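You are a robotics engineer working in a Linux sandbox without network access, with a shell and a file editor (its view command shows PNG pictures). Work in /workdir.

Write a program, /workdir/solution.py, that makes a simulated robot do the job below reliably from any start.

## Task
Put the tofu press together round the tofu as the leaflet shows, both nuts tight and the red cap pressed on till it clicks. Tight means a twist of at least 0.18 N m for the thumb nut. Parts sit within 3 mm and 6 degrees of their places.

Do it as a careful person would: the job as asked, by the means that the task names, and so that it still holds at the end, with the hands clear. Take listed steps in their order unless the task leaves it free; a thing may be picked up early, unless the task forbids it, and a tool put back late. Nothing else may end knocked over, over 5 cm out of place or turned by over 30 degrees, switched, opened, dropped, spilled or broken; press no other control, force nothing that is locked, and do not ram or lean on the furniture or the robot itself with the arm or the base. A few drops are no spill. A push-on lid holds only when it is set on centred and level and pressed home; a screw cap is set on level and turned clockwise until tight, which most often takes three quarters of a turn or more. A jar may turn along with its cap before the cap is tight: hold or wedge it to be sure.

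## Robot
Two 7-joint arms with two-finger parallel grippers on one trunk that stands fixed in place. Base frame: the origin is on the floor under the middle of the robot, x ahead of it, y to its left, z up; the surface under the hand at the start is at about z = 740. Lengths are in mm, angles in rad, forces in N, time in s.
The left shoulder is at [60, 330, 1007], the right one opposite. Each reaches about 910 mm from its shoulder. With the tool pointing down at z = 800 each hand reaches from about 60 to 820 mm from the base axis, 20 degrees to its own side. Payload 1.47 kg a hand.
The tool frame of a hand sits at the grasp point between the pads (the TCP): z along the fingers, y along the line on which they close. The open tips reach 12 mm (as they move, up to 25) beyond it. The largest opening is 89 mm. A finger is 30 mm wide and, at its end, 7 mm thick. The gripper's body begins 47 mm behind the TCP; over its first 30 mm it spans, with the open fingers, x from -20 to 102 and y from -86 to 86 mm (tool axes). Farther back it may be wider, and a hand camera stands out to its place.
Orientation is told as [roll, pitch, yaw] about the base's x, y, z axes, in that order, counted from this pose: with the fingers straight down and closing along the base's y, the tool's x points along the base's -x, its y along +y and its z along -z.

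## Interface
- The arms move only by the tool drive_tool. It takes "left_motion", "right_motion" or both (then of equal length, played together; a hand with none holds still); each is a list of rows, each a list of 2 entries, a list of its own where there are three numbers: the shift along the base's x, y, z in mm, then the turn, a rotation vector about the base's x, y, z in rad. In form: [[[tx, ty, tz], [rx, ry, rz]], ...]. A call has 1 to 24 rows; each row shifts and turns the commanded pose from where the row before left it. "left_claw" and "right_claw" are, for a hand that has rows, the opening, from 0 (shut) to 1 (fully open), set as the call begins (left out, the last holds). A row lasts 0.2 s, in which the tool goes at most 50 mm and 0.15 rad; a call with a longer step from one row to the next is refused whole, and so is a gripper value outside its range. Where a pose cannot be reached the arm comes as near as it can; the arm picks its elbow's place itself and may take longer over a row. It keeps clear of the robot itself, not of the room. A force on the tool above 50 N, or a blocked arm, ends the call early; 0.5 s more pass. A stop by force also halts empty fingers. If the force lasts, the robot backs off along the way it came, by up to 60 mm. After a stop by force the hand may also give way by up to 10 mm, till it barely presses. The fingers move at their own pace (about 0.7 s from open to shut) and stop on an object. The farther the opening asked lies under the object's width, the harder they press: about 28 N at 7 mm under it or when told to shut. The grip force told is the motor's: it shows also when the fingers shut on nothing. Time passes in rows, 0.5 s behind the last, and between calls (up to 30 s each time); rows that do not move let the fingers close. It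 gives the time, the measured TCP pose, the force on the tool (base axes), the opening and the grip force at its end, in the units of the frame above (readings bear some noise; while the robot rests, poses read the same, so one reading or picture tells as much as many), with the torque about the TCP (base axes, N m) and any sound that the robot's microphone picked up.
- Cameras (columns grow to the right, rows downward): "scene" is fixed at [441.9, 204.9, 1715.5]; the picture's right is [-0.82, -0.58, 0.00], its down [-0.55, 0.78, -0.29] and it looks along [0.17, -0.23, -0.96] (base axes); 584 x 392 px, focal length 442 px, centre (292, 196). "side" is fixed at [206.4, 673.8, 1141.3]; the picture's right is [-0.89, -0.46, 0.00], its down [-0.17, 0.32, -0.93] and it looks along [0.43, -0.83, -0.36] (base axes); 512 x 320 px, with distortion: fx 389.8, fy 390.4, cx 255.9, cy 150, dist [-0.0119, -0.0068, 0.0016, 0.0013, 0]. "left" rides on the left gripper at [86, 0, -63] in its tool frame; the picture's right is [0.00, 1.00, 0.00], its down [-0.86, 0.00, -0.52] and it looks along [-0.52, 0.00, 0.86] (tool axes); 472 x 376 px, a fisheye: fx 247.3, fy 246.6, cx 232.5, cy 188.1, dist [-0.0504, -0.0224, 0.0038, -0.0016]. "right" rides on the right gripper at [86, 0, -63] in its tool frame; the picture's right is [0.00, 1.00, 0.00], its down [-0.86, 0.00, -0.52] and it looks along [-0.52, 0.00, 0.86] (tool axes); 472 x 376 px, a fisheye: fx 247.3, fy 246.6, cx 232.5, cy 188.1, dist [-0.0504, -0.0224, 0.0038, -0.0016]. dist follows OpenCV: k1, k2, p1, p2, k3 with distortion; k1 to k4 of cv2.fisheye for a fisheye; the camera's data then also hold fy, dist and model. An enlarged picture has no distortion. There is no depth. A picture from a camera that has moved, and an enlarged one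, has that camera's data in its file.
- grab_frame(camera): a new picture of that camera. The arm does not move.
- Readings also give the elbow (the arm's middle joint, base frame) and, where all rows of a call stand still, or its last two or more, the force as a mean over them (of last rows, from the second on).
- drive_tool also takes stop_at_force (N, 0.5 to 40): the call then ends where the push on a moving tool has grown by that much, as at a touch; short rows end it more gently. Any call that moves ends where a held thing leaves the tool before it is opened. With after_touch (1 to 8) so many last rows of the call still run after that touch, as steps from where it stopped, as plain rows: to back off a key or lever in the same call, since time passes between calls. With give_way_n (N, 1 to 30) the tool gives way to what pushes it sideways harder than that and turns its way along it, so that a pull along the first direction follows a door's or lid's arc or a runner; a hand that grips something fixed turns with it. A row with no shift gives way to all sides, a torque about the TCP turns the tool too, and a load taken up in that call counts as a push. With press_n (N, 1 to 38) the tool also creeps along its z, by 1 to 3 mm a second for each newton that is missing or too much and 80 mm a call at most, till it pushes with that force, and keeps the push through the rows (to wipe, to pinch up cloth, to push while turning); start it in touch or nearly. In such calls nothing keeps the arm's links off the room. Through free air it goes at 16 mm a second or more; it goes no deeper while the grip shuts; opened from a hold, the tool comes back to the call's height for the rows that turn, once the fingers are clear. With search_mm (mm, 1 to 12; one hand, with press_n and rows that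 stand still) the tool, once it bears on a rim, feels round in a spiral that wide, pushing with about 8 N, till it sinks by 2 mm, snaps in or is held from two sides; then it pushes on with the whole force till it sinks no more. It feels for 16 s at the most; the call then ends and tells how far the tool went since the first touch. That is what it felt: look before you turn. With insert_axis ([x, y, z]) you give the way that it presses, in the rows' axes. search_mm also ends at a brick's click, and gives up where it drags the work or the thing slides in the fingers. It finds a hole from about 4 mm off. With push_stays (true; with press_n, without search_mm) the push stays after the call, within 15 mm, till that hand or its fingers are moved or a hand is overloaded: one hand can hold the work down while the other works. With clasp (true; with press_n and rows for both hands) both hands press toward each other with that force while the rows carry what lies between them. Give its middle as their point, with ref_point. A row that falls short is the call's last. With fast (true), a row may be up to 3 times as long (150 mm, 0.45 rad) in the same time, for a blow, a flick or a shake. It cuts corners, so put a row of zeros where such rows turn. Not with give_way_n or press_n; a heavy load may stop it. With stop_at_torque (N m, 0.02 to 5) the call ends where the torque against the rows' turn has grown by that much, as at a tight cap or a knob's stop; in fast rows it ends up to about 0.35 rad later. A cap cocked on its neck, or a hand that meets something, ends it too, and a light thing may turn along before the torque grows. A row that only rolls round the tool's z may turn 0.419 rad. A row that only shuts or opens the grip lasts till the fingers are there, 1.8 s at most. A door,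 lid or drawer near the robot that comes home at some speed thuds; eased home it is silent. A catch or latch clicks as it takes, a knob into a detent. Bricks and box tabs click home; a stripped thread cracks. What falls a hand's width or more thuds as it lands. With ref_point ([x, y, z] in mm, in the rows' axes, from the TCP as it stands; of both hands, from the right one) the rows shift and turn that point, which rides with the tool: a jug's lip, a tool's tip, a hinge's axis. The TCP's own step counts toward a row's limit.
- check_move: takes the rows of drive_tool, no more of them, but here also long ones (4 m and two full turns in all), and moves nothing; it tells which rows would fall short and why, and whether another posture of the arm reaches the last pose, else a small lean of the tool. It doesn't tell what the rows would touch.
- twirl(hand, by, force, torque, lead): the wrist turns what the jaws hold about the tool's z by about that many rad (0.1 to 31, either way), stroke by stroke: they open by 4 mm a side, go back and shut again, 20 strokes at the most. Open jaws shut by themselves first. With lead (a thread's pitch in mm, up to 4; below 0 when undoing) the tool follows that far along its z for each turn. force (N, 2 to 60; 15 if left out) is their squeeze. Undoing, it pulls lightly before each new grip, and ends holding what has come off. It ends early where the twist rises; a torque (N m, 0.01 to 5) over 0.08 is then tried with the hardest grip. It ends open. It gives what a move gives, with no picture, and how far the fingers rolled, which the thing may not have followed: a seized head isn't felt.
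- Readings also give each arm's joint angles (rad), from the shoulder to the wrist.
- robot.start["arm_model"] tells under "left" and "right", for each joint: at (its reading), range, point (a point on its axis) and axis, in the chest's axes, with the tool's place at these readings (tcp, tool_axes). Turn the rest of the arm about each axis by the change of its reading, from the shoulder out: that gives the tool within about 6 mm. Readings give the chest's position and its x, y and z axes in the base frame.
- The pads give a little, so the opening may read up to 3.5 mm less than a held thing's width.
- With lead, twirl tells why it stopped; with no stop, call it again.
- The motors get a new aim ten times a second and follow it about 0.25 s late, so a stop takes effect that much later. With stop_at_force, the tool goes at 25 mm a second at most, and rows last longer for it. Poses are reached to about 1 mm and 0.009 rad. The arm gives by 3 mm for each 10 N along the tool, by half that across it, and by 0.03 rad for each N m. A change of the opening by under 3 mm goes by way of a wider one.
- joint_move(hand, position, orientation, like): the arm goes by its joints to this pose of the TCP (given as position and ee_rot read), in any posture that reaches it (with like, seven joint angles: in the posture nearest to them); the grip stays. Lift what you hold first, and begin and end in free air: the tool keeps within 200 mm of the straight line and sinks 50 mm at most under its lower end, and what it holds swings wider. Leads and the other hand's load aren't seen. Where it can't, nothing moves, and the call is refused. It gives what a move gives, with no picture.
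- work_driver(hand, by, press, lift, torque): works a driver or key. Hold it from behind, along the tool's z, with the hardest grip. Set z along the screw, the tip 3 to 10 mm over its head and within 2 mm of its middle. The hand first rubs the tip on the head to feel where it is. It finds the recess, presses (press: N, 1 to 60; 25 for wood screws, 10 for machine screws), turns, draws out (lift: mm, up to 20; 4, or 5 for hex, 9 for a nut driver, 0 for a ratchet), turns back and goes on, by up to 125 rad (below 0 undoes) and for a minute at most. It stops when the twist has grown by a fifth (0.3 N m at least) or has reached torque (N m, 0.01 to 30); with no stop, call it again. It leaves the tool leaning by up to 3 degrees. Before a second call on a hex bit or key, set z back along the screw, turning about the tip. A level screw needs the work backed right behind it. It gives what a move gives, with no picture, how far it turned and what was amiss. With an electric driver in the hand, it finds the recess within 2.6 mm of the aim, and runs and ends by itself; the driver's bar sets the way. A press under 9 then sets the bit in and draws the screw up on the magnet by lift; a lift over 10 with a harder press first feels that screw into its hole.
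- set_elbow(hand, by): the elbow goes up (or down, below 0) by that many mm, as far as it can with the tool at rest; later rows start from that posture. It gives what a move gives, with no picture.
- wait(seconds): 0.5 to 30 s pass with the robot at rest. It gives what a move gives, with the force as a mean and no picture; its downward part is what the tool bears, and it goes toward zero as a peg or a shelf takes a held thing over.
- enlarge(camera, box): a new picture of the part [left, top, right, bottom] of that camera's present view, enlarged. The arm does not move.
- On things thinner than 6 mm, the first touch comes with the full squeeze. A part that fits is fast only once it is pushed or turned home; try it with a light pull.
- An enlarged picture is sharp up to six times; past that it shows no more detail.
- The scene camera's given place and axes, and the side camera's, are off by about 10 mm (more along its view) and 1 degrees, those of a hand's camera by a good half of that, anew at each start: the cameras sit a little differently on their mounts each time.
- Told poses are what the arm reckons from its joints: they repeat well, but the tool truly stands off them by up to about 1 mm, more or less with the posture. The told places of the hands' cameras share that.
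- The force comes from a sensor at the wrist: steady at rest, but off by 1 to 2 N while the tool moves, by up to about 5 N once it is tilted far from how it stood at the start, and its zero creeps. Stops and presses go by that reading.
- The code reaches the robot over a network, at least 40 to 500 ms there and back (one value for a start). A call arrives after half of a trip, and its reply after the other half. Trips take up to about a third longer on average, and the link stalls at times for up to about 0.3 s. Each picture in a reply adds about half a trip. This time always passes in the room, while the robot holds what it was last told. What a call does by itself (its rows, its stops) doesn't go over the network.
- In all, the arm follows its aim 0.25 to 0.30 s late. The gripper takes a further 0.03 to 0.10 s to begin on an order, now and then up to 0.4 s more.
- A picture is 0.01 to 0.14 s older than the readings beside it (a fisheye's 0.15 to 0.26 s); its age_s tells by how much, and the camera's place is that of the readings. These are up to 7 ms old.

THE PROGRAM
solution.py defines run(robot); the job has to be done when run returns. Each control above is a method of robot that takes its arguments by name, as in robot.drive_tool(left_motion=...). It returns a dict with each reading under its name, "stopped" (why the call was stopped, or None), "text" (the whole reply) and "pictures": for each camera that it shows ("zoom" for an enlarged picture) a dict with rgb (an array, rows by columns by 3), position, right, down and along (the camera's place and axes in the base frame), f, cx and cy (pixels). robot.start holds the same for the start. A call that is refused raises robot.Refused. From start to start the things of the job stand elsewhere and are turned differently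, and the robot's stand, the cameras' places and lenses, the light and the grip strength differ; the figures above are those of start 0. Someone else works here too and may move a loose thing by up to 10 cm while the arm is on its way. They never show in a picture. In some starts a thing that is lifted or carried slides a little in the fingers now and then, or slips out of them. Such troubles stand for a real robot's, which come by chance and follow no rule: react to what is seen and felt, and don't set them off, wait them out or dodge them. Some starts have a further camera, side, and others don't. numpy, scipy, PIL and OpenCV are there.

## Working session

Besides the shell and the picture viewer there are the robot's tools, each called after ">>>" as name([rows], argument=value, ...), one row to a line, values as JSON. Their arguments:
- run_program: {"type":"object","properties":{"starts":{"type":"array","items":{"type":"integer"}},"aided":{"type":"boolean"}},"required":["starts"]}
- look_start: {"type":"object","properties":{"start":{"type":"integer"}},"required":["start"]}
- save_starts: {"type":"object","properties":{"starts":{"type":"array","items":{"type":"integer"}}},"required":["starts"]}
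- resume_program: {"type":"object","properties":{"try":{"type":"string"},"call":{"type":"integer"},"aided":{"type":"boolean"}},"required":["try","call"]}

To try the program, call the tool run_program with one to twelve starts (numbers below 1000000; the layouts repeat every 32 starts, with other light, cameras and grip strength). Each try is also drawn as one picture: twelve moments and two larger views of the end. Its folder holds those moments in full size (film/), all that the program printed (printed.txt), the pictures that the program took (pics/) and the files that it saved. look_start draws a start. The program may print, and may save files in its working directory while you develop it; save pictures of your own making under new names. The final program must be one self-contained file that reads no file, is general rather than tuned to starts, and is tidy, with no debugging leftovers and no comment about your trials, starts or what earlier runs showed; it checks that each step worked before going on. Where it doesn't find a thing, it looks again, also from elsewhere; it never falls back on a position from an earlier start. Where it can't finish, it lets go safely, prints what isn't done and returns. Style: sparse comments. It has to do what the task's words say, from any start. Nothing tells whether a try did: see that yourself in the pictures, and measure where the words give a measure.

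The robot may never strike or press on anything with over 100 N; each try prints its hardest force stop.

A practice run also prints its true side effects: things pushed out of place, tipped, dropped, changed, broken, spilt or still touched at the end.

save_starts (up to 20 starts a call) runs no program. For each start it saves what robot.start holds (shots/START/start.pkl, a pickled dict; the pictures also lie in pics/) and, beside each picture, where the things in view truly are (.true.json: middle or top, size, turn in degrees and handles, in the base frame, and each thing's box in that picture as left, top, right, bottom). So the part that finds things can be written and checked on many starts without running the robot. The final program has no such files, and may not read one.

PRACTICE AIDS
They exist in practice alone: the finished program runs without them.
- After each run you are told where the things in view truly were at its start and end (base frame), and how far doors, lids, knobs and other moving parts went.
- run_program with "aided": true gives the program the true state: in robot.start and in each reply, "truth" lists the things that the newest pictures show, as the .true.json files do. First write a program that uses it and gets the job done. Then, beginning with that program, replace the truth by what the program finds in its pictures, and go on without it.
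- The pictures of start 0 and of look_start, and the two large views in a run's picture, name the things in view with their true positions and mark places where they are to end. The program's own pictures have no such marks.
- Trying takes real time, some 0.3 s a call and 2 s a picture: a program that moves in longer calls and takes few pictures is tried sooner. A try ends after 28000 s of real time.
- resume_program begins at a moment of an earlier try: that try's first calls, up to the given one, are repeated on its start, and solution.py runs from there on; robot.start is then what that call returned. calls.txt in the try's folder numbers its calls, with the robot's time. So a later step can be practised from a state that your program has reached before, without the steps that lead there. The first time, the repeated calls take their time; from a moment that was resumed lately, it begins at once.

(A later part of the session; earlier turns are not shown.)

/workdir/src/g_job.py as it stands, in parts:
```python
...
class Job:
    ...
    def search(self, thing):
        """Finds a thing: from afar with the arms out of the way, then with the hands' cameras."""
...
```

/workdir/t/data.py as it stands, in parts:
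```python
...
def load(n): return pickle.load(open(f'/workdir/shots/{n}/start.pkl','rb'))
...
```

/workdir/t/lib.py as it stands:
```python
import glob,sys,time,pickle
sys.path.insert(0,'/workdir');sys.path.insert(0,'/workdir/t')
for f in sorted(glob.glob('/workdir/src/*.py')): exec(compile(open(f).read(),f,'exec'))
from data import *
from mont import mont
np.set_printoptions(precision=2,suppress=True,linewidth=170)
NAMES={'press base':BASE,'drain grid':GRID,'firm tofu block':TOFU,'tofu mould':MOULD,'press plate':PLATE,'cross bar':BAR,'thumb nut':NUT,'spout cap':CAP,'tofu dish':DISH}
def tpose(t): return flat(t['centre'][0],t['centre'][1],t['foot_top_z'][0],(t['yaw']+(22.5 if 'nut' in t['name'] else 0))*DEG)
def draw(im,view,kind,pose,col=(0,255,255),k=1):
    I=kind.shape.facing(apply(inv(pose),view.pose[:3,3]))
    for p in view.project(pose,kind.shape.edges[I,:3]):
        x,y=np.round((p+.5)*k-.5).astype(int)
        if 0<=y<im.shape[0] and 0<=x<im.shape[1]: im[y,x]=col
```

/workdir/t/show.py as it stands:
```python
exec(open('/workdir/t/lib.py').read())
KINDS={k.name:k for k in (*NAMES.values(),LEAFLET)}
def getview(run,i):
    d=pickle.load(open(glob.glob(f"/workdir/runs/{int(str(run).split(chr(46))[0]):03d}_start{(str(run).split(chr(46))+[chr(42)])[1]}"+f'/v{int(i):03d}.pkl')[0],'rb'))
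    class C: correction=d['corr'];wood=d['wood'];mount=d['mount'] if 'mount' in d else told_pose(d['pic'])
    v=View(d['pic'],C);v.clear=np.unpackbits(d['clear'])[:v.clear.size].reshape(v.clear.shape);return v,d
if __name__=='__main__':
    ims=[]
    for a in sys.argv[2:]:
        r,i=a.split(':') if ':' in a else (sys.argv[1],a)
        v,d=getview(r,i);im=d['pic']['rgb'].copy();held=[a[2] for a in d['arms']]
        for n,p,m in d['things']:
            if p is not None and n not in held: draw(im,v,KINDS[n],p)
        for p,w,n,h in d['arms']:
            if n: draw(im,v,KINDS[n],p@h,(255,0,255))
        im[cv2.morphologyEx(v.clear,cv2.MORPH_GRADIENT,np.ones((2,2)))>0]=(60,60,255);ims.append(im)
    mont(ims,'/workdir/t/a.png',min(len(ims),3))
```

```bash
cd /workdir; awk '/== mount mould/{f=1} f' runs/031_start173/trace.txt | cut -c1-230 | head -130
```

```text
[153 269s] == mount mould real 416 cpu 50
[153 269s] -- take mould real 416 cpu 50
[154 269s] chose right tilt 10 cost 0.17 open 76 
[155 274s]   . r 7 [   1.6 -173.8   45.1]  [703.8, -299.4, 924.9] F [0.0, -0.1, 0.4] M 0.0 w 56.3 0.0 j7 1.115 el [ 0.12  0.58 -0.04  1.38 -0.13  1.11] 
[156 277s]   . r 6 [   2.4 -208.     0.1]  [707.4, -506.8, 925.3] F [-0.2, 0.0, 0.2] M 0.0 w 56.3 0.2 j7 0.26 el [-0.27  0.6   0.01  1.37 -0.04  1.  ] 
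[157 279s]   . r 5 [ -0.9 -35.4 -41.6]  [705.3, -543.1, 883.4] F [0.0, 0.5, 0.2] M 0.0 w 56.3 0.0 j7 0.127 el [-0.33  0.67  0.02  1.39 -0.04  0.91] 
[158 281s]   . r 3 [0. 0. 0.] {'right_claw': 76.0} [705.3, -543.1, 883.5] F [-0.1, 0.5, 0.4] M 0.0 w 75.5 0.1 j7 0.127 el [-0.33  0.67  0.02  1.39 -0.04  0.91] 
[159 281s] look right v050
[159 281s]    fit mould 1.00 [ 713.1 -542.4  740. ] 156.3 [-0.  0.] d [1.4 2.1 0. ] err [-0.9  0.6  0. ] 0.3 tilt 0/0
[160 281s] chose right tilt 10 cost 0.17 open 76 
[161 285s]   . r 4 [  2.7   3.  -52.8] {'stop_at_force': 8} [708.3, -540.5, 830.4] F [0.1, 0.5, 0.5] M 0.0 w 75.5 0.1 j7 0.122 el [-0.33  0.74  0.02  1.42 -0.04  0.81] 
[162 286s]   . r 2 [-0.2  0.2 -1.8]  [708.3, -540.5, 828.3] F [-0.2, 0.3, 0.4] M 0.0 w 75.5 0.1 j7 0.122 el [-0.32  0.75  0.02  1.42 -0.04  0.81] 
[163 286s] look right v051
[163 286s]    fit mould 0.99 [ 713.3 -542.2  740. ] 156.4 [-0.  0.] d [ 0.2  0.2 -0.1] err [-0.7  0.8 -0. ] 0.4 tilt 0/0
[164 289s]   . r 11 [  5.   -1.7 -31.6] {'stop_at_force': 4} [713.8, -542.1, 796.1] F [-0.1, 0.5, 0.6] M 0.0 w 75.5 0.1 j7 0.129 el [-0.32  0.82  0.01  1.4  -0.04  0.75] 
[165 291s]   . r 3 [0. 0. 0.] {'right_claw': 46.0} [713.9, -542.2, 796.6] F [-0.4, 0.2, 0.9] M 0.0 w 57.9 27.5 j7 0.129 el [-0.32  0.81  0.01  1.4  -0.04  0.75] 
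[166 293s]   . r 6 [ 0.  0. 25.] {'stop_at_force': 8} [713.4, -542.2, 822.0] F [-0.1, 0.6, -0.6] M -0.01 w 57.9 28.2 j7 0.126 el [-0.32  0.77  0.01  1.39 -0.04  0.8 ] 
[167 293s] look right v052
[167 293s]    moved tofu mould [ 714. -543.  794.] 156.0 0
[167 293s]    fit mould 0.96 [ 713.  -541.7  765.4] 156.3 [-0.1 -0.1] d [ 0.2  0.5 -0. ] err [-1.1  1.2  0.4] 0.3 tilt 0/0
[168 293s] look scene v053
[168 293s] -- insert right real 447 cpu 52
[169 297s]   . r 10 [-139.1  184.1    0. ]  [573.9, -357.1, 821.8] F [-0.4, 0.8, -1.4] M -0.02 w 57.9 27.8 j7 -0.752 el [-0.44  0.34  0.38  2.1  -0.1   0.67] 
[170 299s]   . r 6 [  1.3 154.6   0.2]  [575.7, -203.0, 822.1] F [-0.1, 0.0, -1.0] M 0.0 w 57.9 27.6 j7 -1.229 el [-0.35  0.45  0.59  2.   -0.14  0.75] 
[171 301s]   . r set_elbow [0. 0. 0.] {'by': 200} [575.1, -203.0, 822.4] F [0.1, 0.3, -0.9] M 0.01 w 57.9 27.5 j7 -1.316 el [-0.18  0.41  0.4   2.   -0.02  0.74]  right hand out of reach, approached as far as the arm can: row 1
[172 303s]   . r 9 [127.7  78.3  72.9]  [702.3, -124.6, 894.8] F [-0.1, -0.1, -0.7] M 0.0 w 57.9 27.8 j7 -1.435 el [ 0.01  0.82  0.42  1.12 -0.14  1.22] 
[173 303s] look right v054
[173 303s]    moved firm tofu block [ 709. -125.  798.] 107.0 0
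[173 303s]    moved tofu mould [ 704. -124.  846.] -79.0 3
[173 303s]    fit mould 0.15 [ 702.4 -125.3  838.2] -78.3 [-0.2  0.1] d [-0.1  0.   0. ] err [-1.7 -1.3 21.2] 0.7 tilt 0/3
[173 303s]    fit mould 0.62 [ 702.1 -120.5  820.9] -78.2 [ 0.1 -2.6] d [ -0.4   4.8 -17.2] err [-1.9  2.2  3.9] 0.8 tilt 3/3
[173 303s]    fit mould 0.48 [ 701.7 -119.6  827.7] -77.0 [-0.5 -3. ] d [ -0.8   5.7 -10.5] err [-2.5  2.9 10.6] 2.0 tilt 3/3
[173 303s] !! SETBACK the mould has shifted in the fingers
[173 303s] -- clear_hands real 464 cpu 53
[174 306s]   . r 5 [ 0.  0. 20.] {'stop_at_force': 8} [702.4, -124.8, 915.1] F [-0.4, 0.2, -0.9] M 0.0 w 57.9 27.7 j7 -1.433 el [ 0.01  0.81  0.42  1.08 -0.13  1.27] 
[175 306s] look scene v055
[175 306s]    moved tofu mould [ 704. -124.  866.] -79.0 3
[175 306s] -- lay_down right real 469 cpu 53
[177 309s]   . r set_elbow [0. 0. 0.] {'by': 200} [702.5, -124.8, 915.3] F [-0.7, 0.1, -1.1] M -0.01 w 57.9 27.7 j7 -1.545 el [0.19 0.78 0.1  1.08 0.1  1.27]  right hand out of reach, approached as far as the arm can: row 1
[178 312s]   . r 13 [-203.   -66.9 -100.7]  [501.2, -191.5, 819.0] F [0.1, 0.3, 7.4] M -0.02 w 57.9 27.9 j7 -2.567 el [-0.01  0.29  0.29  2.12  0.02  0.87] 
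[179 314s]   . r 3 [-1.7 -0.2 -4.4] {'stop_at_force': 8} [500.8, -191.5, 818.9] F [-1.0, -0.5, 0.9] M -0.02 w 57.9 27.9 j7 -2.56 el [-0.01  0.3   0.29  2.12  0.01  0.88] stopped in row 3 (right hand): the force on t
[179 314s] !! SETBACK the right hand met something on its way
[179 314s] -- clear_hands real 480 cpu 54
[180 315s]   . r 5 [ 0.  0. 20.] {'stop_at_force': 8} [501.5, -191.3, 838.6] F [-0.5, -0.1, -0.6] M -0.01 w 57.9 28.0 j7 -2.567 el [-0.01  0.26  0.29  2.1   0.02  0.93] 
[181 315s] look scene v056
[181 315s]    moved tofu mould [ 502. -191.  790.] -19.0 2
[181 315s] -- lay_down right real 485 cpu 54
[183 318s]   . r 5 [ -2.   -0.4 -24. ]  [501.0, -191.5, 818.7] F [-1.0, -0.1, 7.0] M -0.04 w 57.9 27.9 j7 -2.564 el [-0.01  0.3   0.29  2.11  0.02  0.88] 
[184 320s]   . r 3 [-1.5 -0.2 -4.1] {'stop_at_force': 8} [500.9, -191.4, 818.6] F [-1.1, -0.2, 0.3] M -0.02 w 57.9 27.8 j7 -2.559 el [-0.01  0.3   0.29  2.12  0.01  0.88] stopped in row 3 (right hand): the force on t
[184 320s] !! SETBACK the right hand met something on its way
[184 320s] -- clear_hands real 489 cpu 55
[185 322s]   . r 5 [ 0.  0. 20.] {'stop_at_force': 8} [500.9, -191.5, 838.9] F [-1.0, 0.1, -0.7] M -0.01 w 57.9 27.6 j7 -2.566 el [-0.02  0.26  0.29  2.1   0.02  0.93] 
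[186 322s] look scene v057
[186 322s] -- lay_down right real 493 cpu 55
[188 325s]   . r 5 [ -1.4  -0.2 -24.3]  [501.3, -191.3, 818.9] F [-1.8, 0.1, 8.6] M -0.05 w 57.9 27.3 j7 -2.564 el [-0.01  0.3   0.29  2.11  0.02  0.88] 
[189 326s]   . r 3 [-1.8 -0.4 -4.3] {'stop_at_force': 8} [501.3, -191.2, 818.8] F [-1.0, -0.5, 0.4] M -0.02 w 57.9 28.3 j7 -2.555 el [-0.01  0.3   0.29  2.11  0.01  0.89] stopped in row 3 (right hand): the force on t
[189 326s] !! SETBACK the right hand met something on its way
[189 326s] -- clear_hands real 498 cpu 55
[190 328s]   . r 5 [ 0.  0. 20.] {'stop_at_force': 8} [502.1, -190.8, 839.1] F [-0.8, -0.2, -0.5] M -0.01 w 57.9 28.1 j7 -2.56 el [-0.02  0.26  0.3   2.1   0.02  0.94] 
[191 328s] look scene v058
[191 328s] -- lay_down right real 502 cpu 56
[193 331s]   . r 5 [ -2.6  -0.9 -24.5]  [500.8, -191.1, 818.5] F [-2.9, -0.1, 10.0] M -0.06 w 57.9 27.9 j7 -2.557 el [-0.01  0.3   0.29  2.11  0.01  0.88] 
[194 332s]   . r 3 [-1.3 -0.6 -3.9] {'stop_at_force': 8} [500.8, -191.5, 818.6] F [-2.6, -0.1, 15.7] M -0.04 w 57.9 27.9 j7 -2.562 el [-0.02  0.3   0.29  2.12  0.01  0.88] 
[194 332s] !! SETBACK the right hand falls short of its aim
[194 332s] -- clear_hands real 508 cpu 56
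[195 334s]   . r 5 [ 0.  0. 20.] {'stop_at_force': 8} [497.9, -192.8, 830.3] F [-0.7, -0.2, -0.8] M -0.01 w 57.9 27.8 j7 -2.587 el [-0.03  0.27  0.3   2.12  0.04  0.91] 
[196 334s] look scene v059
[196 334s]    moved tofu mould [ 499. -191.  781.] -19.0 3
[196 334s] -- lay_down right real 512 cpu 57
[198 337s]   . r 5 [  1.6   1.1 -15.7]  [500.7, -191.4, 818.9] F [-2.4, -0.3, 8.5] M -0.05 w 57.9 28.1 j7 -2.56 el [-0.02  0.3   0.3   2.11  0.01  0.89] 
[199 339s]   . r 3 [-1.2 -0.3 -4.3] {'stop_at_force': 8} [500.9, -191.0, 818.7] F [-4.1, 0.2, 15.5] M -0.1 w 57.9 27.4 j7 -2.552 el [-0.02  0.3   0.3   2.11  0.01  0.88] 
[199 339s] !! SETBACK the right hand falls short of its aim
[199 339s] -- clear_hands real 519 cpu 57
[200 340s]   . r 5 [ 0.  0. 20.] {'stop_at_force': 8} [498.3, -192.1, 830.4] F [-0.9, -0.7, -0.6] M -0.03 w 57.9 28.3 j7 -2.58 el [-0.03  0.27  0.3   2.12  0.04  0.91] 
[201 340s] look scene v060
[201 340s] -- lay_down right real 524 cpu 58
[203 344s]   . r 5 [  1.2   0.4 -15.8]  [500.6, -191.0, 818.7] F [-2.6, 0.3, 8.5] M -0.06 w 57.9 27.8 j7 -2.555 el [-0.02  0.3   0.3   2.11  0.01  0.88] 
[204 345s]   . r 3 [-1.1 -0.7 -4.1] {'stop_at_force': 8} [501.0, -191.2, 818.8] F [-4.3, -0.8, 15.6] M -0.19 w 57.9 27.9 j7 -2.56 el [-0.02  0.3   0.3   2.11  0.01  0.88] 
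[204 345s] !! SETBACK the right hand falls short of its aim
[204 345s] -- clear_hands real 531 cpu 58
[205 347s]   . r 5 [ 0.  0. 20.] {'stop_at_force': 8} [498.5, -191.8, 830.1] F [-1.0, -0.2, -0.6] M -0.02 w 57.9 28.0 j7 -2.587 el [-0.04  0.27  0.31  2.12  0.04  0.91] 
[206 347s] look scene v061
[206 347s] -- lay_down right real 535 cpu 59
[208 350s]   . r 5 [  1.    0.1 -15.5]  [500.7, -191.2, 818.7] F [-2.2, -0.3, 7.8] M -0.05 w 57.9 28.3 j7 -2.562 el [-0.02  0.3   0.3   2.11  0.01  0.89] 
[209 351s]   . r 3 [-1.2 -0.5 -4.1] {'stop_at_force': 8} [500.8, -191.3, 818.7] F [-1.3, -0.9, 1.4] M -0.05 w 57.9 27.7 j7 -2.555 el [-0.02  0.3   0.3   2.12  0.    0.88] stopped in row 3 (right hand): the force on t
[209 351s] !! SETBACK the right hand met something on its way
[209 351s] -- clear_hands real 542 cpu 59
[210 353s]   . r 5 [ 0.  0. 20.] {'stop_at_force': 8} [501.0, -190.7, 838.5] F [-1.2, -0.3, -0.6] M -0.01 w 57.9 28.3 j7 -2.562 el [-0.03  0.26  0.31  2.1   0.02  0.93] 
[211 353s] look scene v062
[211 353s]    moved tofu mould [ 502. -190.  789.] -19.0 2
[211 353s] -- lay_down right real 547 cpu 60
[213 356s]   . r 5 [ -1.5  -1.  -23.9]  [498.8, -192.8, 818.8] F [-0.3, -0.5, 0.3] M 0.0 w 57.9 28.0 j7 -2.571 el [-0.03  0.29  0.31  2.12  0.02  0.88] stopped in row 5 (right hand): the force on t stops so far: 1, the hardest at 
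[213 356s] !! SETBACK the right hand was stopped: stopped in row 5 (right hand): the force on the tool passed its limit at 50 N (the readings are from after the stop)
[213 356s] -- clear_hands real 551 cpu 60
[214 358s]   . r 5 [ 0.  0. 20.] {'stop_at_force': 8} [498.8, -192.5, 839.1] F [-0.9, -0.5, -0.8] M -0.02 w 57.9 27.6 j7 -2.578 el [-0.04  0.25  0.31  2.11  0.03  0.93]  stops so far: 1, the hardest at 50 N
[215 358s] look scene v063
[215 358s]    moved tofu mould [ 499. -192.  790.] -19.0 2
[215 358s] -- lay_down right real 556 cpu 61
[217 361s]   . r 5 [  0.7   0.8 -24.5]  [500.7, -190.4, 818.8] F [-1.2, -0.2, 7.7] M -0.05 w 57.9 27.7 j7 -2.557 el [-0.03  0.3   0.31  2.11  0.01  0.89]  stops so far: 1, the hardest at 50 N
[218 362s]   . r 3 [-1.2 -1.3 -4.2] {'stop_at_force': 8} [500.5, -190.5, 818.8] F [-1.2, -0.8, 1.1] M -0.04 w 57.9 27.4 j7 -2.552 el [-0.02  0.3   0.31  2.11  0.    0.89] stopped in row 2 (right hand): the force on t stops so far:
[218 362s] !! SETBACK the right hand met something on its way
[218 362s] -- clear_hands real 561 cpu 61
[219 364s]   . r 5 [ 0.  0. 20.] {'stop_at_force': 8} [500.6, -190.2, 838.8] F [-0.9, -0.5, -0.6] M -0.02 w 57.9 28.5 j7 -2.56 el [-0.03  0.26  0.31  2.1   0.02  0.94]  stops so far: 1, the hardest at 50 N
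[220 364s] look scene v064
[220 364s] -- lay_down right real 566 cpu 62
[222 367s]   . r 5 [ -1.1  -1.5 -24.2]  [499.4, -191.7, 818.9] F [-0.6, -0.5, -0.2] M -0.01 w 57.9 27.9 j7 -2.567 el [-0.03  0.3   0.31  2.11  0.01  0.89] stopped in row 5 (right hand): the force on t stops so far: 2, the hardest 
[222 367s] !! SETBACK the right hand was stopped: stopped in row 5 (right hand): the force on the tool passed its limit at 50 N (the readings are from after the stop)
[222 367s] -- clear_hands real 570 cpu 62
[223 369s]   . r 5 [ 0.  0. 20.] {'stop_at_force': 8} [499.5, -191.9, 838.8] F [-1.1, -0.3, -0.4] M -0.02 w 57.9 27.8 j7 -2.573 el [-0.04  0.26  0.32  2.1   0.02  0.94]  stops so far: 2, the hardest at 50 N
[224 369s] look scene v065
[224 369s] -- lay_down right real 575 cpu 63
[226 372s]   . r 5 [ -0.    0.2 -24.2]  [499.2, -191.3, 818.9] F [-0.9, -0.7, 0.2] M -0.02 w 57.9 27.8 j7 -2.567 el [-0.04  0.3   0.31  2.11  0.01  0.9 ] stopped in row 5 (right hand): the force on t stops so far: 3, the hardest a
[226 372s] !! SETBACK the right hand was stopped: stopped in row 5 (right hand): the force on the tool passed its limit at 50 N (the readings are from after the stop)
[226 372s] -- clear_hands real 579 cpu 63
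[227 374s]   . r 5 [ 0.  0. 20.] {'stop_at_force': 8} [498.8, -191.7, 839.3] F [-0.9, -0.3, -0.3] M -0.02 w 57.9 28.5 j7 -2.574 el [-0.04  0.26  0.32  2.09  0.03  0.95]  stops so far: 3, the hardest at 50 N
[228 374s] look scene v066
[228 374s] -- lay_down right real 584 cpu 64
[230 377s]   . r 5 [  0.7   0.  -24.7]  [501.4, -191.4, 819.2] F [-1.1, -1.4, 7.8] M -0.01 w 57.9 27.7 j7 -2.562 el [-0.04  0.3   0.31  2.11  0.01  0.89]  stops so far: 3, the hardest at 50 N
[231 379s]   . r 3 [-1.9 -0.3 -4.6] {'stop_at_force': 8} [501.2, -191.3, 819.2] F [-1.3, -0.6, 1.5] M -0.01 w 57.9 27.8 j7 -2.56 el [-0.04  0.3   0.31  2.12  0.    0.88] stopped in row 3 (right hand): the force on t stops so far: 
[231 379s] !! SETBACK the right hand met something on its way
```

View /workdir/runs/031_start173/film.png

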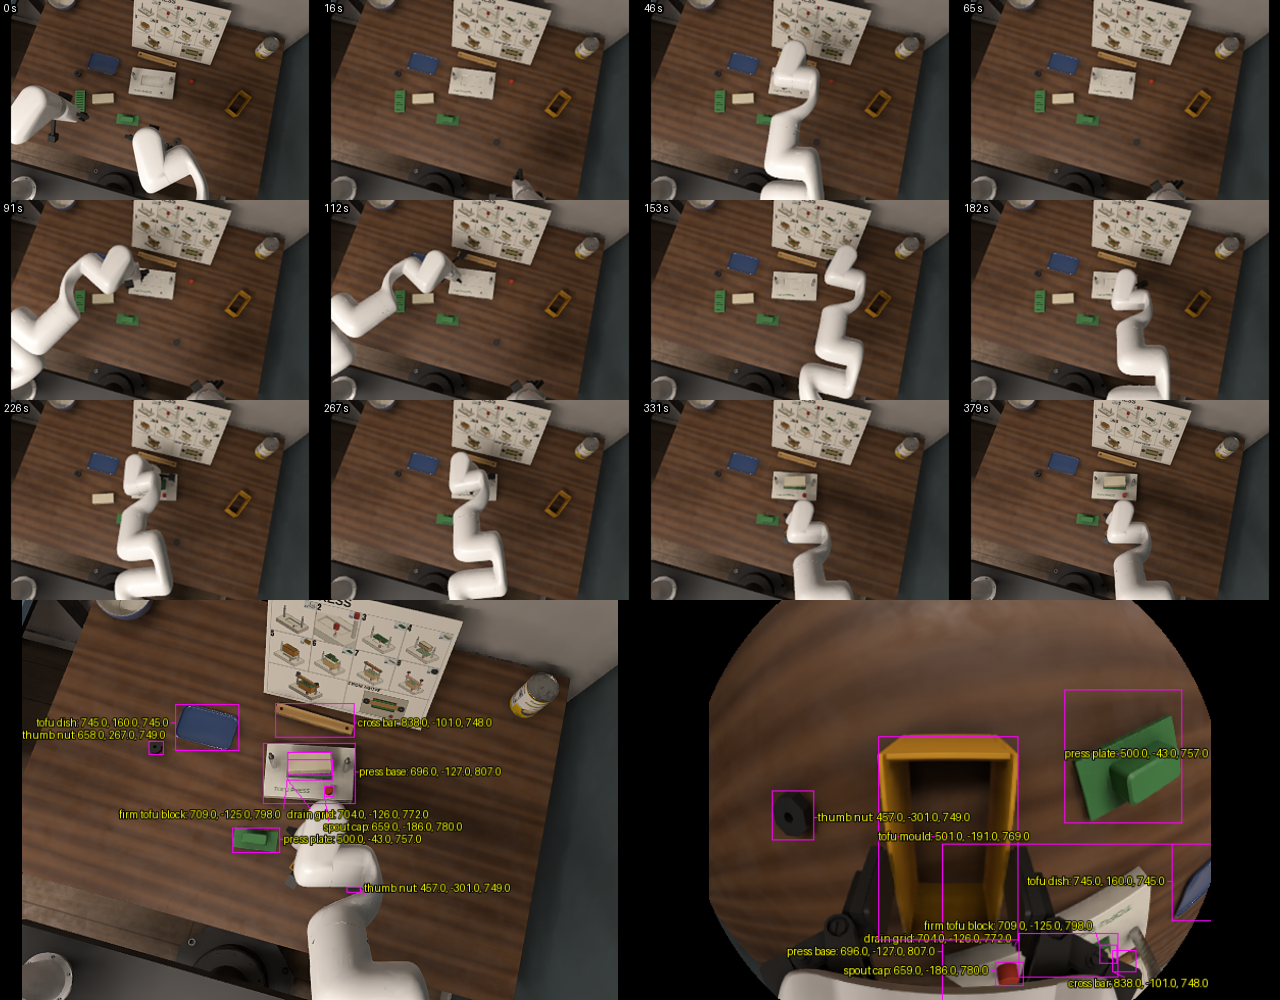

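```bash
cd /workdir; awk '/-- insert/{f=1} f' runs/031_start143/trace.txt | cut -c1-330 | sed 's/ el \[[^]]*\]//' | head -28; python3 - <<'E'
import pickle,glob
for r in ('031_start143','031_start140'):
  o=[]
  for f in sorted(glob.glob(f'runs/{r}/v*.pkl')):
    for t in pickle.load(open(f,'rb'))['truth']:
        if 'cap' in t['name']:
            s=(t['centre'][2],t['foot_top_z'],t['tilt'])
            if not o or o[-1][1]!=s:o.append((f[-8:-4],s))
  print(o)
E
sed -n 1,45p runs/031_start136/trace.txt | grep -v '  \. ' | cut -c1-200; grep -h 'spout cap middle' runs/0[23]*/*.txt | head -3
```

```text
[50 86s] -- insert right real 154 cpu 34
[51 90s]   . r 7 [-82.2 166.6   0. ]  [563.7, -314.5, 794.1] F [0.2, -0.6, 0.0] M 0.02 w 19.5 19.8 j7 2.157 
[52 91s]   . r 4 [-38.3 122.4  38.2]  [525.8, -192.2, 832.5] F [0.4, -0.1, -0.2] M 0.02 w 19.5 19.5 j7 2.374 
[53 92s]   . r 4 [-8.5 31.6 -0.2]  [516.6, -159.8, 832.9] F [0.2, 0.4, 0.0] M 0.01 w 19.5 19.1 j7 2.456 
[54 92s] look right v023
[54 92s]    moved spout cap [ 518. -159.  813.] 81.0 0
[54 92s]    fit cap 1.00 [ 516.8 -159.7  803.6] 14.5 [-0.2 -0. ] d [0. 0. 0.] err [-1.3 -0.7  0.6] 1.0 tilt 0/0
[55 92s] look right v024
[55 92s]    fit base 0.92 [499.  -92.4 739.9] -30.6 [ 0. -0.] d [ 0.4  1.2 -0.1] err [-0.   0.6  0.4] 0.4 tilt 0/0
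[56 95s]   . r 3 [  1.1   0.4 -17.7] {'stop_at_force': 8} [517.8, -159.5, 814.5] F [0.2, 0.3, -0.2] M 0.02 w 19.5 19.8 j7 2.454 
[57 96s]   . r 2 [-0.1  0.  -1.6]  [517.9, -159.5, 813.7] F [0.0, 0.2, 0.0] M 0.01 w 19.5 20.0 j7 2.456 
[58 97s]   . r 13 [  0.    0.  -18.5] {'stop_at_force': 3} [517.9, -159.7, 808.7] F [0.2, 0.1, 0.0] M 0.02 w 19.5 19.3 j7 2.454 stopped in row 5 (right hand): the force on t
[59 98s]   . r 3 [0. 0. 0.] {'right_claw': 0.0} [518.1, -159.6, 808.9] F [0.0, 0.3, 0.0] M 0.02 w 19.5 19.7 j7 2.454 
[60 102s]   . r 24 [  0.   0. -23.] {'stop_at_force': 16} [518.1, -159.2, 801.8] F [-0.1, -0.1, 0.4] M 0.01 w 19.1 19.5 j7 2.452 stopped in row 16 (right hand): the force on 
[61 104s]   . r 3 [0. 0. 0.] {'right_claw': 31.1} [518.2, -159.2, 801.8] F [0.3, 0.0, -0.2] M 0.01 w 30.9 0.0 j7 2.452 
[62 105s]   . r 5 [ 0.  0. 65.]  [517.5, -159.6, 866.3] F [0.2, 0.3, -0.1] M 0.01 w 30.9 0.0 j7 2.456 
[63 105s] look right v025
[63 105s]    moved spout cap [ 518. -160.  781.] 76.0 0
[63 105s]    fit cap 1.00 [ 517.5 -159.6  769.9] -29.8 [ 0. -0.] d [-0.2 -0.3  0. ] err [-0.5  0.4 -1.1] 1.1 tilt 0/0
[64 107s]   . r 3 [0. 0. 0.] {'right_claw': 0.0} [517.7, -159.6, 866.5] F [0.2, 0.2, -0.3] M 0.02 w 0.0 16.4 j7 2.456 
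[65 110s]   . r 3 [ -0.2  -0.3 -43.4] {'stop_at_force': 8} [517.6, -159.8, 823.3] F [0.3, 0.0, -0.3] M 0.01 w 0.0 16.2 j7 2.452 
[66 111s]   . r 2 [-0.1 -0.1 -2.1]  [517.3, -159.9, 821.4] F [0.4, 0.0, 0.1] M 0.01 w 0.0 16.4 j7 2.452 
[67 114s]   . r 23 [  0.   0. -34.] {'stop_at_force': 25} [517.4, -159.9, 815.3] F [-0.6, -0.2, 1.6] M 0.02 w 0.0 16.2 j7 2.45 stopped in row 13 (right hand): the force on  heard: snap
[68 115s]   . r 4 [ 0.  0. 45.]  [517.3, -160.1, 860.2] F [0.2, 0.2, 0.1] M 0.02 w 0.0 15.9 j7 2.454 
[69 117s]   . r 3 [0. 0. 0.] {'right_claw': 36.0} [517.3, -160.1, 860.1] F [0.2, 0.3, 0.1] M 0.01 w 35.9 0.1 j7 2.454 
[69 117s] -- verify right cap real 200 cpu 35
[70 117s] look right v026
[70 117s]    fit base 0.89 [498.6 -93.4 739.9] -30.4 [0. 0.] d [-0.4 -1.  -0. ] err [-1.4 -0.4  0.4] 0.6 tilt 0/0
[('v001', (750.0, [740.0, 760.0], 0)), ('v021', (775.0, [765.0, 785.0], 0)), ('v023', (813.0, [803.0, 823.0], 0)), ('v025', (781.0, [771.0, 791.0], 0))]
[('v001', (750.0, [740.0, 760.0], 0)), ('v026', (776.0, [766.0, 786.0], 0)), ('v028', (813.0, [803.0, 824.0], 0)), ('v030', (780.0, [770.0, 790.0], 0))]
[0 0s] -- clear_hands real 0 cpu 1
[11 15s] -- search base real 16 cpu 1
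[12 15s] look scene v001
[13 15s] look scene v002
[13 15s]    fit base 0.62 [516.5   0.2 740.1] -3.8 [-0.8 -0.1] d [-0.2  0.6  0.1] err [ 14.5 -18.9   0.6] -179.8 tilt 1/0
[13 15s]    fit base 0.63 [516.5   0.2 740.9] -3.8 [-1.2  0.3] d [0.  0.  0.8] err [ 14.1 -18.5   1.4] -179.8 tilt 1/0
[13 15s]    fit base 0.86 [516.3   0.2 742. ] 176.2 [-0.7  0.7] d [-0.2  0.   1.9] err [ 14.4 -18.    2.4] 0.2 tilt 1/0
[13 15s]    fit leaflet 1.00 [879.4  -4.9 745.6] 0.7 [-50.2   0.5] d [12.2 -1.8  5.6] 
[13 15s] -- calibrate left real 20 cpu 2
[18 24s] look left v003
[18 24s]    fit base 0.38 [508.8   8.6 738.6] -4.1 [-0.4 -0.8] d [ 1.5  3.9 -1.4] err [  7.3 -11.3  -0.9] 179.9 tilt 1/0
[18 24s]    fit base 0.43 [510.5  11.9 731.2] -3.5 [0.5 0.4] d [ 1.7  3.3 -7.4] err [10.  -6.6 -8.3] -179.5 tilt 1/0
[18 24s]    fit base 0.64 [497.9  10.1 736.9] 176.3 [ 0.3 -0.2] d [-11.    1.5  -1.7] err [-2.7 -9.1 -2.6] 0.3 tilt 0/0
[18 24s]    fit base 0.39 [518.5   7.1 740.6] 175.7 [-1.   0.4] d [1.9 7.1 0.6] err [ 16.2 -11.4   1.1] -0.3 tilt 1/0
[18 24s]    fit base 0.42 [516.9  11.7 730.4] 176.4 [ 0.3 -0.6] d [ -1.5   4.6 -10.1] err [16.2 -7.9 -9.1] 0.4 tilt 1/0
[18 24s]    fit base 0.37 [520.5   9.6 734.5] -4.6 [-1.7 -0.5] d [ 2.1  2.5 -6. ] err [ 17.5 -10.1  -5. ] 179.4 tilt 2/0
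[20 30s] look left v004
[20 30s]    fit base 0.66 [501.5   9.3 736.3] 176.4 [0.5 0.5] d [ 4.6  3.7 -3.7] err [ 1.1 -9.1 -3.2] 0.4 tilt 1/0
[20 30s]    fit base 0.74 [506.6   9.8 735.4] 176.6 [0.8 0.7] d [ 5.1  0.5 -0.9] err [ 6.5 -8.3 -4.1] 0.6 tilt 1/0
[20 30s]    fit base 0.59 [506.8   9.6 735.6] -3.4 [0.9 0.7] d [ 5.4  0.3 -0.6] err [ 6.9 -8.5 -3.9] -179.4 tilt 1/0
[22 35s] look left v005
[22 35s]    fit base 0.83 [506.   21.5 729.9] 176.5 [-0.2  0.8] d [ -3.2   2.3 -10.1] err [ 4.8  3.4 -9.6] 0.5 tilt 1/0
[22 35s]    fit base 0.83 [505.9  21.5 729.9] 176.5 [-0.2  0.8] d [-0.  0. -0.] err [ 4.7  3.5 -9.6] 0.5 tilt 1/0
[22 35s]    fit base 0.53 [499.   26.1 723.1] -3.6 [-0.6  0. ] d [-6.9  4.6 -6.8] err [ -2.7   7.1 -16.4] -179.6 tilt 1/0
[24 39s] look left v006
[24 39s]    fit base 0.64 [501.1  25.9 731.3] -3.7 [-0.5 -1.5] d [-0.9  3.  -8.7] err [-0.5  5.1 -8.2] -179.7 tilt 2/0
[24 39s]    fit base 0.67 [501.2  26.4 732.6] -3.6 [-0.8 -2.9] d [0.1 0.5 1.3] err [-0.8  4.  -7. ] -179.6 tilt 3/0
```

```bash
cd /workdir; python3 - <<'E'
import pickle,glob,re
for d in sorted(glob.glob('runs/0[23]*_start*')):
    vs=sorted(glob.glob(d+'/v*.pkl'))
    if len(vs)<30: continue
    L=[l for l in open(d+'/trace.txt') if "'stop_at_force': 16" in l or ("'stop_at_force': 25" in l and ' 0.   0. -' in l)]
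    z=None
    for f in vs[::-1]:
        z=[t['centre'][2] for t in pickle.load(open(f,'rb'))['truth'] if 'cap' in t['name']]
        if z:break
    print(d[5:],z,[(re.search(r"force': (\d+)",l)[1],re.search(r' w (\S+ \S+)',l)[1],'stopped' in l,'snap' in l or 'click' in l) for l in L])
E
sed -n 45,100p runs/031_start136/trace.txt | grep -v '  \. ' | cut -c1-200;  python3 t/show.py 31.136 3 4 5 6 7 2
```

```text
020_start0 [780.0] [('16', '19.5 24.6', True, True)]
020_start1 [780.0] [('16', '19.2 27.6', True, True)]
020_start10 [780.0] [('16', '20.0 18.0', True, True)]
020_start14 [780.0] [('16', '19.9 18.3', False, False)]
020_start3 [780.0] [('16', '19.2 17.9', True, True)]
020_start4 [780.0] [('16', '19.6 27.8', True, True)]
020_start45 [780.0] [('16', '20.0 16.4', False, True)]
020_start47 [780.0] [('16', '19.6 18.2', True, True)]
020_start5 [780.0] [('16', '19.7 21.9', True, True)]
020_start6 [780.0] [('16', '19.1 16.2', False, True)]
020_start7 [780.0] [('16', '19.6 16.6', True, True)]
020_start9 [780.0] [('16', '19.5 28.2', True, True)]
021_start32 [780.0] [('16', '19.3 24.4', True, True)]
021_start33 [780.0] [('16', '19.2 16.7', True, True)]
021_start34 [780.0] [('16', '19.6 16.9', True, True)]
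021_start35 [780.0] [('16', '20.0 27.9', True, True)]
021_start36 [780.0] [('16', '19.5 28.4', True, True)]
021_start37 [780.0] [('16', '19.2 17.0', True, True)]
021_start38 [780.0] [('16', '19.9 17.3', True, False), ('16', '19.7 16.3', True, True)]
021_start39 [780.0] [('16', '19.6 27.5', True, True)]
021_start40 [780.0] [('16', '19.7 27.5', True, True)]
021_start41 [780.0] [('16', '19.2 21.6', True, True)]
021_start42 [780.0] [('16', '19.5 27.7', True, True)]
021_start43 [780.0] [('16', '19.7 15.6', True, True)]
023_start44 [780.0] [('16', '20.0 27.8', True, True)]
023_start46 [780.0] [('16', '20.0 24.1', True, True)]
023_start64 [780.0] [('16', '19.5 27.9', True, True)]
023_start65 [780.0] [('16', '19.8 27.5', True, True)]
023_start66 [780.0] [('16', '19.1 21.5', True, True)]
023_start67 [780.0] [('16', '19.9 24.1', True, True)]
023_start69 [780.0] [('16', '20.2 23.4', True, True)]
023_start70 [780.0] [('16', '19.6 27.5', True, True)]
023_start71 [780.0] [('16', '20.1 21.0', True, True)]
023_start72 [780.0] [('16', '19.2 27.9', True, True)]
023_start73 [780.0] [('16', '19.9 27.8', True, False), ('25', '0.0 22.5', True, True)]
027_start66 [780.0] [('16', '19.1 22.0', True, True)]
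027_start68 [780.0] [('16', '19.1 27.9', True, True)]
027_start73 [780.0] [('16', '19.9 27.9', True, False), ('25', '0.0 21.6', True, True)]
027_start74 [780.0] [('16', '20.1 27.5', True, True)]
027_start75 [780.0] [('16', '19.6 28.3', True, False), ('25', '0.0 23.1', True, True)]
027_start76 [780.0] [('16', '19.6 28.1', True, True)]
027_start77 [780.0] [('16', '20.0 28.5', True, True)]
027_start78 [780.0] [('16', '19.6 27.9', True, True)]
027_start79 [780.0] [('16', '19.6 28.2', True, False), ('25', '0.0 22.8', True, True)]
027_start96 [780.0] [('16', '19.8 27.8', True, True)]
027_start97 [780.0] [('16', '20.0 28.3', True, True)]
027_start98 [780.0] [('16', '19.2 20.5', True, True)]
029_start100 [780.0] [('16', '19.2 27.5', True, False), ('25', '0.0 22.4', True, True)]
029_start101 [780.0] [('16', '19.9 27.6', True, True)]
029_start102 [780.0] [('16', '20.1 28.2', True, True)]
029_start103 [780.0] [('16', '19.8 27.3', True, True)]
029_start104 [780.0] [('16', '19.4 23.9', True, True)]
029_start105 [780.0] [('16', '19.2 27.8', True, True)]
029_start106 [780.0] [('16', '19.5 27.9', True, True)]
029_start107 [780.0] [('16', '19.5 28.2', True, True)]
029_start108 [780.0] [('16', '19.6 27.9', True, True)]
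029_start109 [780.0] [('16', '19.9 28.1', True, True)]
029_start110 [780.0] [('16', '20.1 27.5', True, True)]
029_start99 [780.0] [('16', '20.0 27.9', True, True)]
030_start111 [780.0] [('16', '19.5 28.1', True, True)]
030_start128 [780.0] [('16', '20.1 27.7', True, True)]
030_start129 [780.0] [('16', '20.0 21.1', True, True)]
030_start130 [780.0] [('16', '19.6 27.9', True, True)]
030_start131 [780.0] [('16', '19.7 27.6', True, True)]
030_start132 [780.0] [('16', '19.5 27.3', True, False), ('25', '0.0 22.4', True, True)]
030_start133 [780.0] [('16', '19.6 27.8', True, True)]
030_start134 [780.0] [('16', '20.1 27.7', True, True)]
030_start135 [780.0] [('16', '19.5 28.2', True, False), ('25', '0.0 23.3', True, True)]
030_start137 [780.0] [('16', '19.6 27.8', True, True)]
030_start139 [775.0] []
030_start141 [780.0] [('16', '19.6 27.9', True, True)]
031_start136 [780.0] [('16', '19.1 26.9', True, True)]
031_start138 [780.0] [('16', '19.2 21.8', True, True)]
031_start139 [780.0] [('16', '20.0 28.1', True, True)]
031_start140 [780.0] [('16', '19.5 20.7', True, True)]
031_start141 [780.0] [('16', '20.0 27.9', True, True)]
031_start143 [781.0] [('16', '19.1 19.5', True, False), ('25', '0.0 16.2', True, True)]
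031_start163 [780.0] [('16', '19.6 27.9', True, True)]
031_start173 [780.0] [('16', '20.0 28.4', True, True)]
[24 39s]    fit base 0.67 [501.2  26.4 732.6] -3.6 [-0.8 -2.9] d [0.1 0.5 1.3] err [-0.8  4.  -7. ] -179.6 tilt 3/0
[24 39s]    fit base 0.91 [500.9  25.6 730.4] 176.4 [-0.9 -0. ] d [-0.2 -0.3 -0.9] err [-1.1  6.6 -9.1] 0.4 tilt 1/0
[26 44s] look left v007
[26 44s]    fit base 0.47 [502.6  21.1 729.6] -3.6 [-0.2  0.4] d [ -1.   -6.4 -10.4] err [  1.3   2.6 -10. ] -179.6 tilt 0/0
[26 44s]    fit base 0.55 [494.2  21.8 730.1] -3.6 [-0.2 -0.3] d [-8.3  0.7  0.5] err [-7.   2.4 -9.4] -179.6 tilt 0/0
[26 44s]    fit base 0.90 [494.2  21.8 730.2] 176.5 [-0.3 -0.5] d [-8.4  0.7  0.6] err [-7.2  2.2 -9.3] 0.5 tilt 1/0
[26 44s] !! SETBACK too few views of the base agree
[26 44s] -- clear_hands real 65 cpu 10
[31 53s] -- search base real 75 cpu 10
[32 53s] look scene v008
[32 53s] -- calibrate left real 77 cpu 11
[36 59s] look left v009
[36 59s]    fit base 0.45 [496.   23.6 733. ] -2.6 [-1.2 -0.5] d [-7.7 -3.9 -7. ] err [-6.4  4.  -6.5] -178.6 tilt 1/0
[36 59s]    fit base 0.56 [494.3  21.9 730.3] -3.5 [-0.4 -0.5] d [-1.8 -1.7 -2.7] err [-7.1  2.3 -9.2] -179.5 tilt 1/0
[36 59s]    fit base 0.90 [494.3  22.  730.4] 176.5 [-0.4 -0.6] d [-1.8 -1.6 -2.6] err [-7.2  2.2 -9.1] 0.5 tilt 1/0
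[38 64s] look left v010
[38 64s]    fit base 0.66 [501.1  26.1 731.7] -3.7 [-0.5 -2.1] d [-0.4  3.  -8.3] err [-0.6  4.6 -7.8] -179.7 tilt 2/0
[38 64s]    fit base 0.67 [501.2  26.5 732.8] -3.5 [-0.9 -3.1] d [0.1 0.4 1.1] err [-0.9  3.9 -6.8] -179.5 tilt 3/0
[38 64s]    fit base 0.91 [500.9  25.6 730.5] 176.5 [-0.9 -0.1] d [-0.2 -0.5 -1.3] err [-1.1  6.6 -9. ] 0.5 tilt 1/0
[40 68s] look left v011
[40 68s]    fit base 0.61 [506.3  22.7 727.6] 177.9 [1.8 0.3] d [ -6.9   0.4 -12.4] err [  7.4   4.1 -11.9] 1.9 tilt 2/0
[40 68s]    fit base 0.84 [506.   21.5 729.4] 176.6 [-0.1  0.7] d [-0.3 -1.2  1.8] err [  4.9   3.3 -10.1] 0.6 tilt 1/0
[40 68s]    fit base 0.48 [505.5  25.1 726. ] -3.3 [1.9 0.7] d [-0.8  2.4 -1.7] err [  6.7   7.  -13.6] -179.3 tilt 2/0
[43 74s] look left v012
[43 74s]    fit base 0.50 [500.6  13.3 732.3] 175.1 [-0.8  0.9] d [ 3.8  2.3 -7.7] err [-1.4 -4.7 -7.2] -0.9 tilt 1/0
[43 74s]    fit base 0.93 [504.9  14.9 729.9] 176.5 [0.7 0.4] d [ 4.3  1.7 -2.4] err [ 4.8 -3.5 -9.7] 0.5 tilt 1/0
[43 74s]    fit base 0.60 [504.8  15.1 729.8] -3.8 [0.2 0.9] d [ 4.2  1.8 -2.5] err [ 4.  -2.9 -9.7] -179.8 tilt 1/0
[46 79s] look left v013
[46 79s]    fit base 0.39 [510.1   9.1 737.3] -3.5 [ 0.8 -0.1] d [ 0.   3.1 -2.7] err [ 10.  -10.   -2.2] -179.5 tilt 1/0
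[46 79s]    fit base 0.52 [498.2  11.6 733.3] -2.6 [ 2.8 -1.4] d [-11.9   2.5  -3.9] err [ 0.5 -9.1 -6.3] -178.6 tilt 3/0
[46 79s]    fit base 0.64 [498.8  11.4 733.8] 177.7 [ 3.2 -0.5] d [-11.3   2.3  -3.5] err [ 1.5 -8.3 -5.8] 1.7 tilt 3/0
[46 79s]    fit base 0.91 [497.9  12.9 730.7] 176.5 [ 0.8 -0.4] d [-7.  -2.1 -9.3] err [-2.  -6.6 -8.8] 0.5 tilt 1/0
[46 79s]    fit base 0.91 [497.9  12.9 730.8] 176.5 [ 0.9 -0.4] d [-0.  0.  0.] err [-2.  -6.6 -8.7] 0.5 tilt 1/0
[46 79s]    fit base 0.52 [497.9  12.9 730.7] -3.5 [ 0.8 -0.3] d [-0.1 -0.  -0.1] err [-2.2 -6.5 -8.8] -179.5 tilt 1/0
[51 88s] look scene v014
[52 88s] look scene v015
[52 88s]    fit base 0.91 [516.3   0.2 741.9] 176.2 [-0.7  0.6] d [-3.2 -0.8  1.9] err [ 14.5 -18.1   2.4] 0.2 tilt 1/0
```

View /workdir/t/a.png

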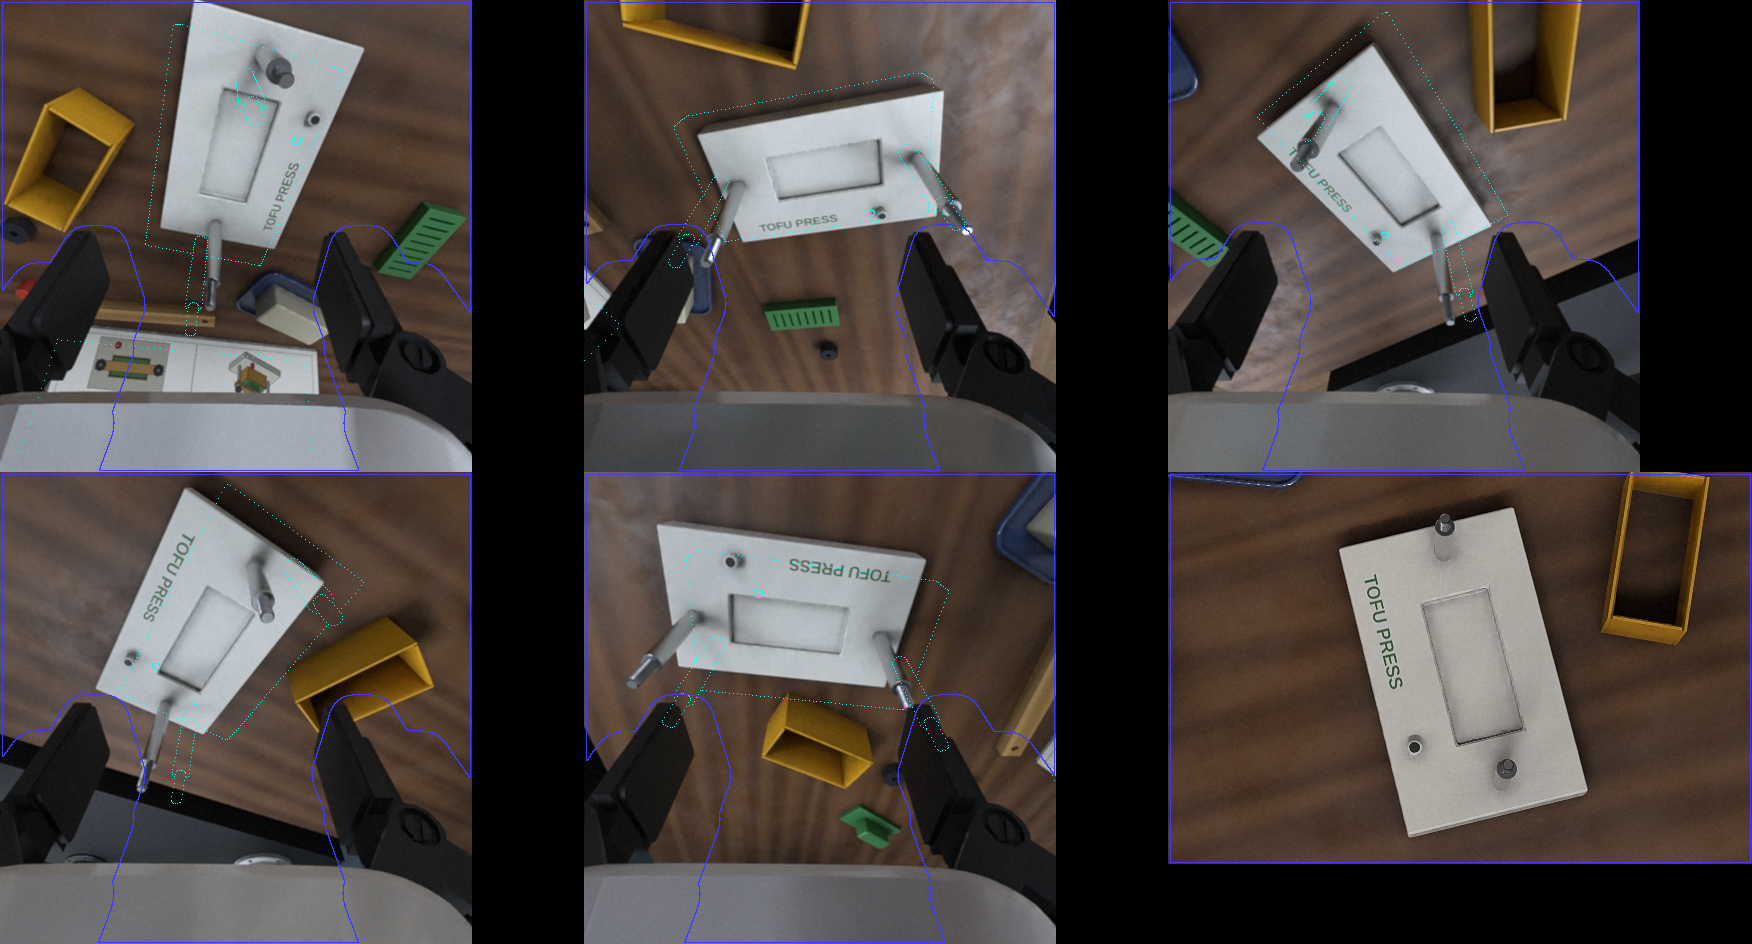

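```bash
cd /workdir; sed -n 66,72p runs/031_start143/calls.txt | cut -c1-150; cat > solution.py <<'E'
def run(robot):
    def go(dz,n,**k):
        r=robot.drive_tool(right_motion=[[[0,0,dz/n],[0,0,0]]]*n,**k)
        print(r['right_position'],r['right_wrist_force'],r['right_width'],r['right_grasp_force'],r['stopped'],r.get('heard'))
        r=robot.grab_frame(camera='right');print([(t['name'],t['centre'],t['foot_top_z']) for t in r['truth'] if 'cap' in t['name'] or 'base' in t['name']])
    go(-60,12,stop_at_force=5)
    go(0,3,right_claw=0.1)
    go(8,16,stop_at_force=2.5)
    go(0,3,right_claw=0.4)
    go(50,5)
E
```

```text
66 110.6 s drive_tool
67 113.8 s drive_tool
68 115.2 s drive_tool
69 116.8 s drive_tool
70 116.8 s enlarge
71 117.1 s enlarge
72 119.2 s check_move
```

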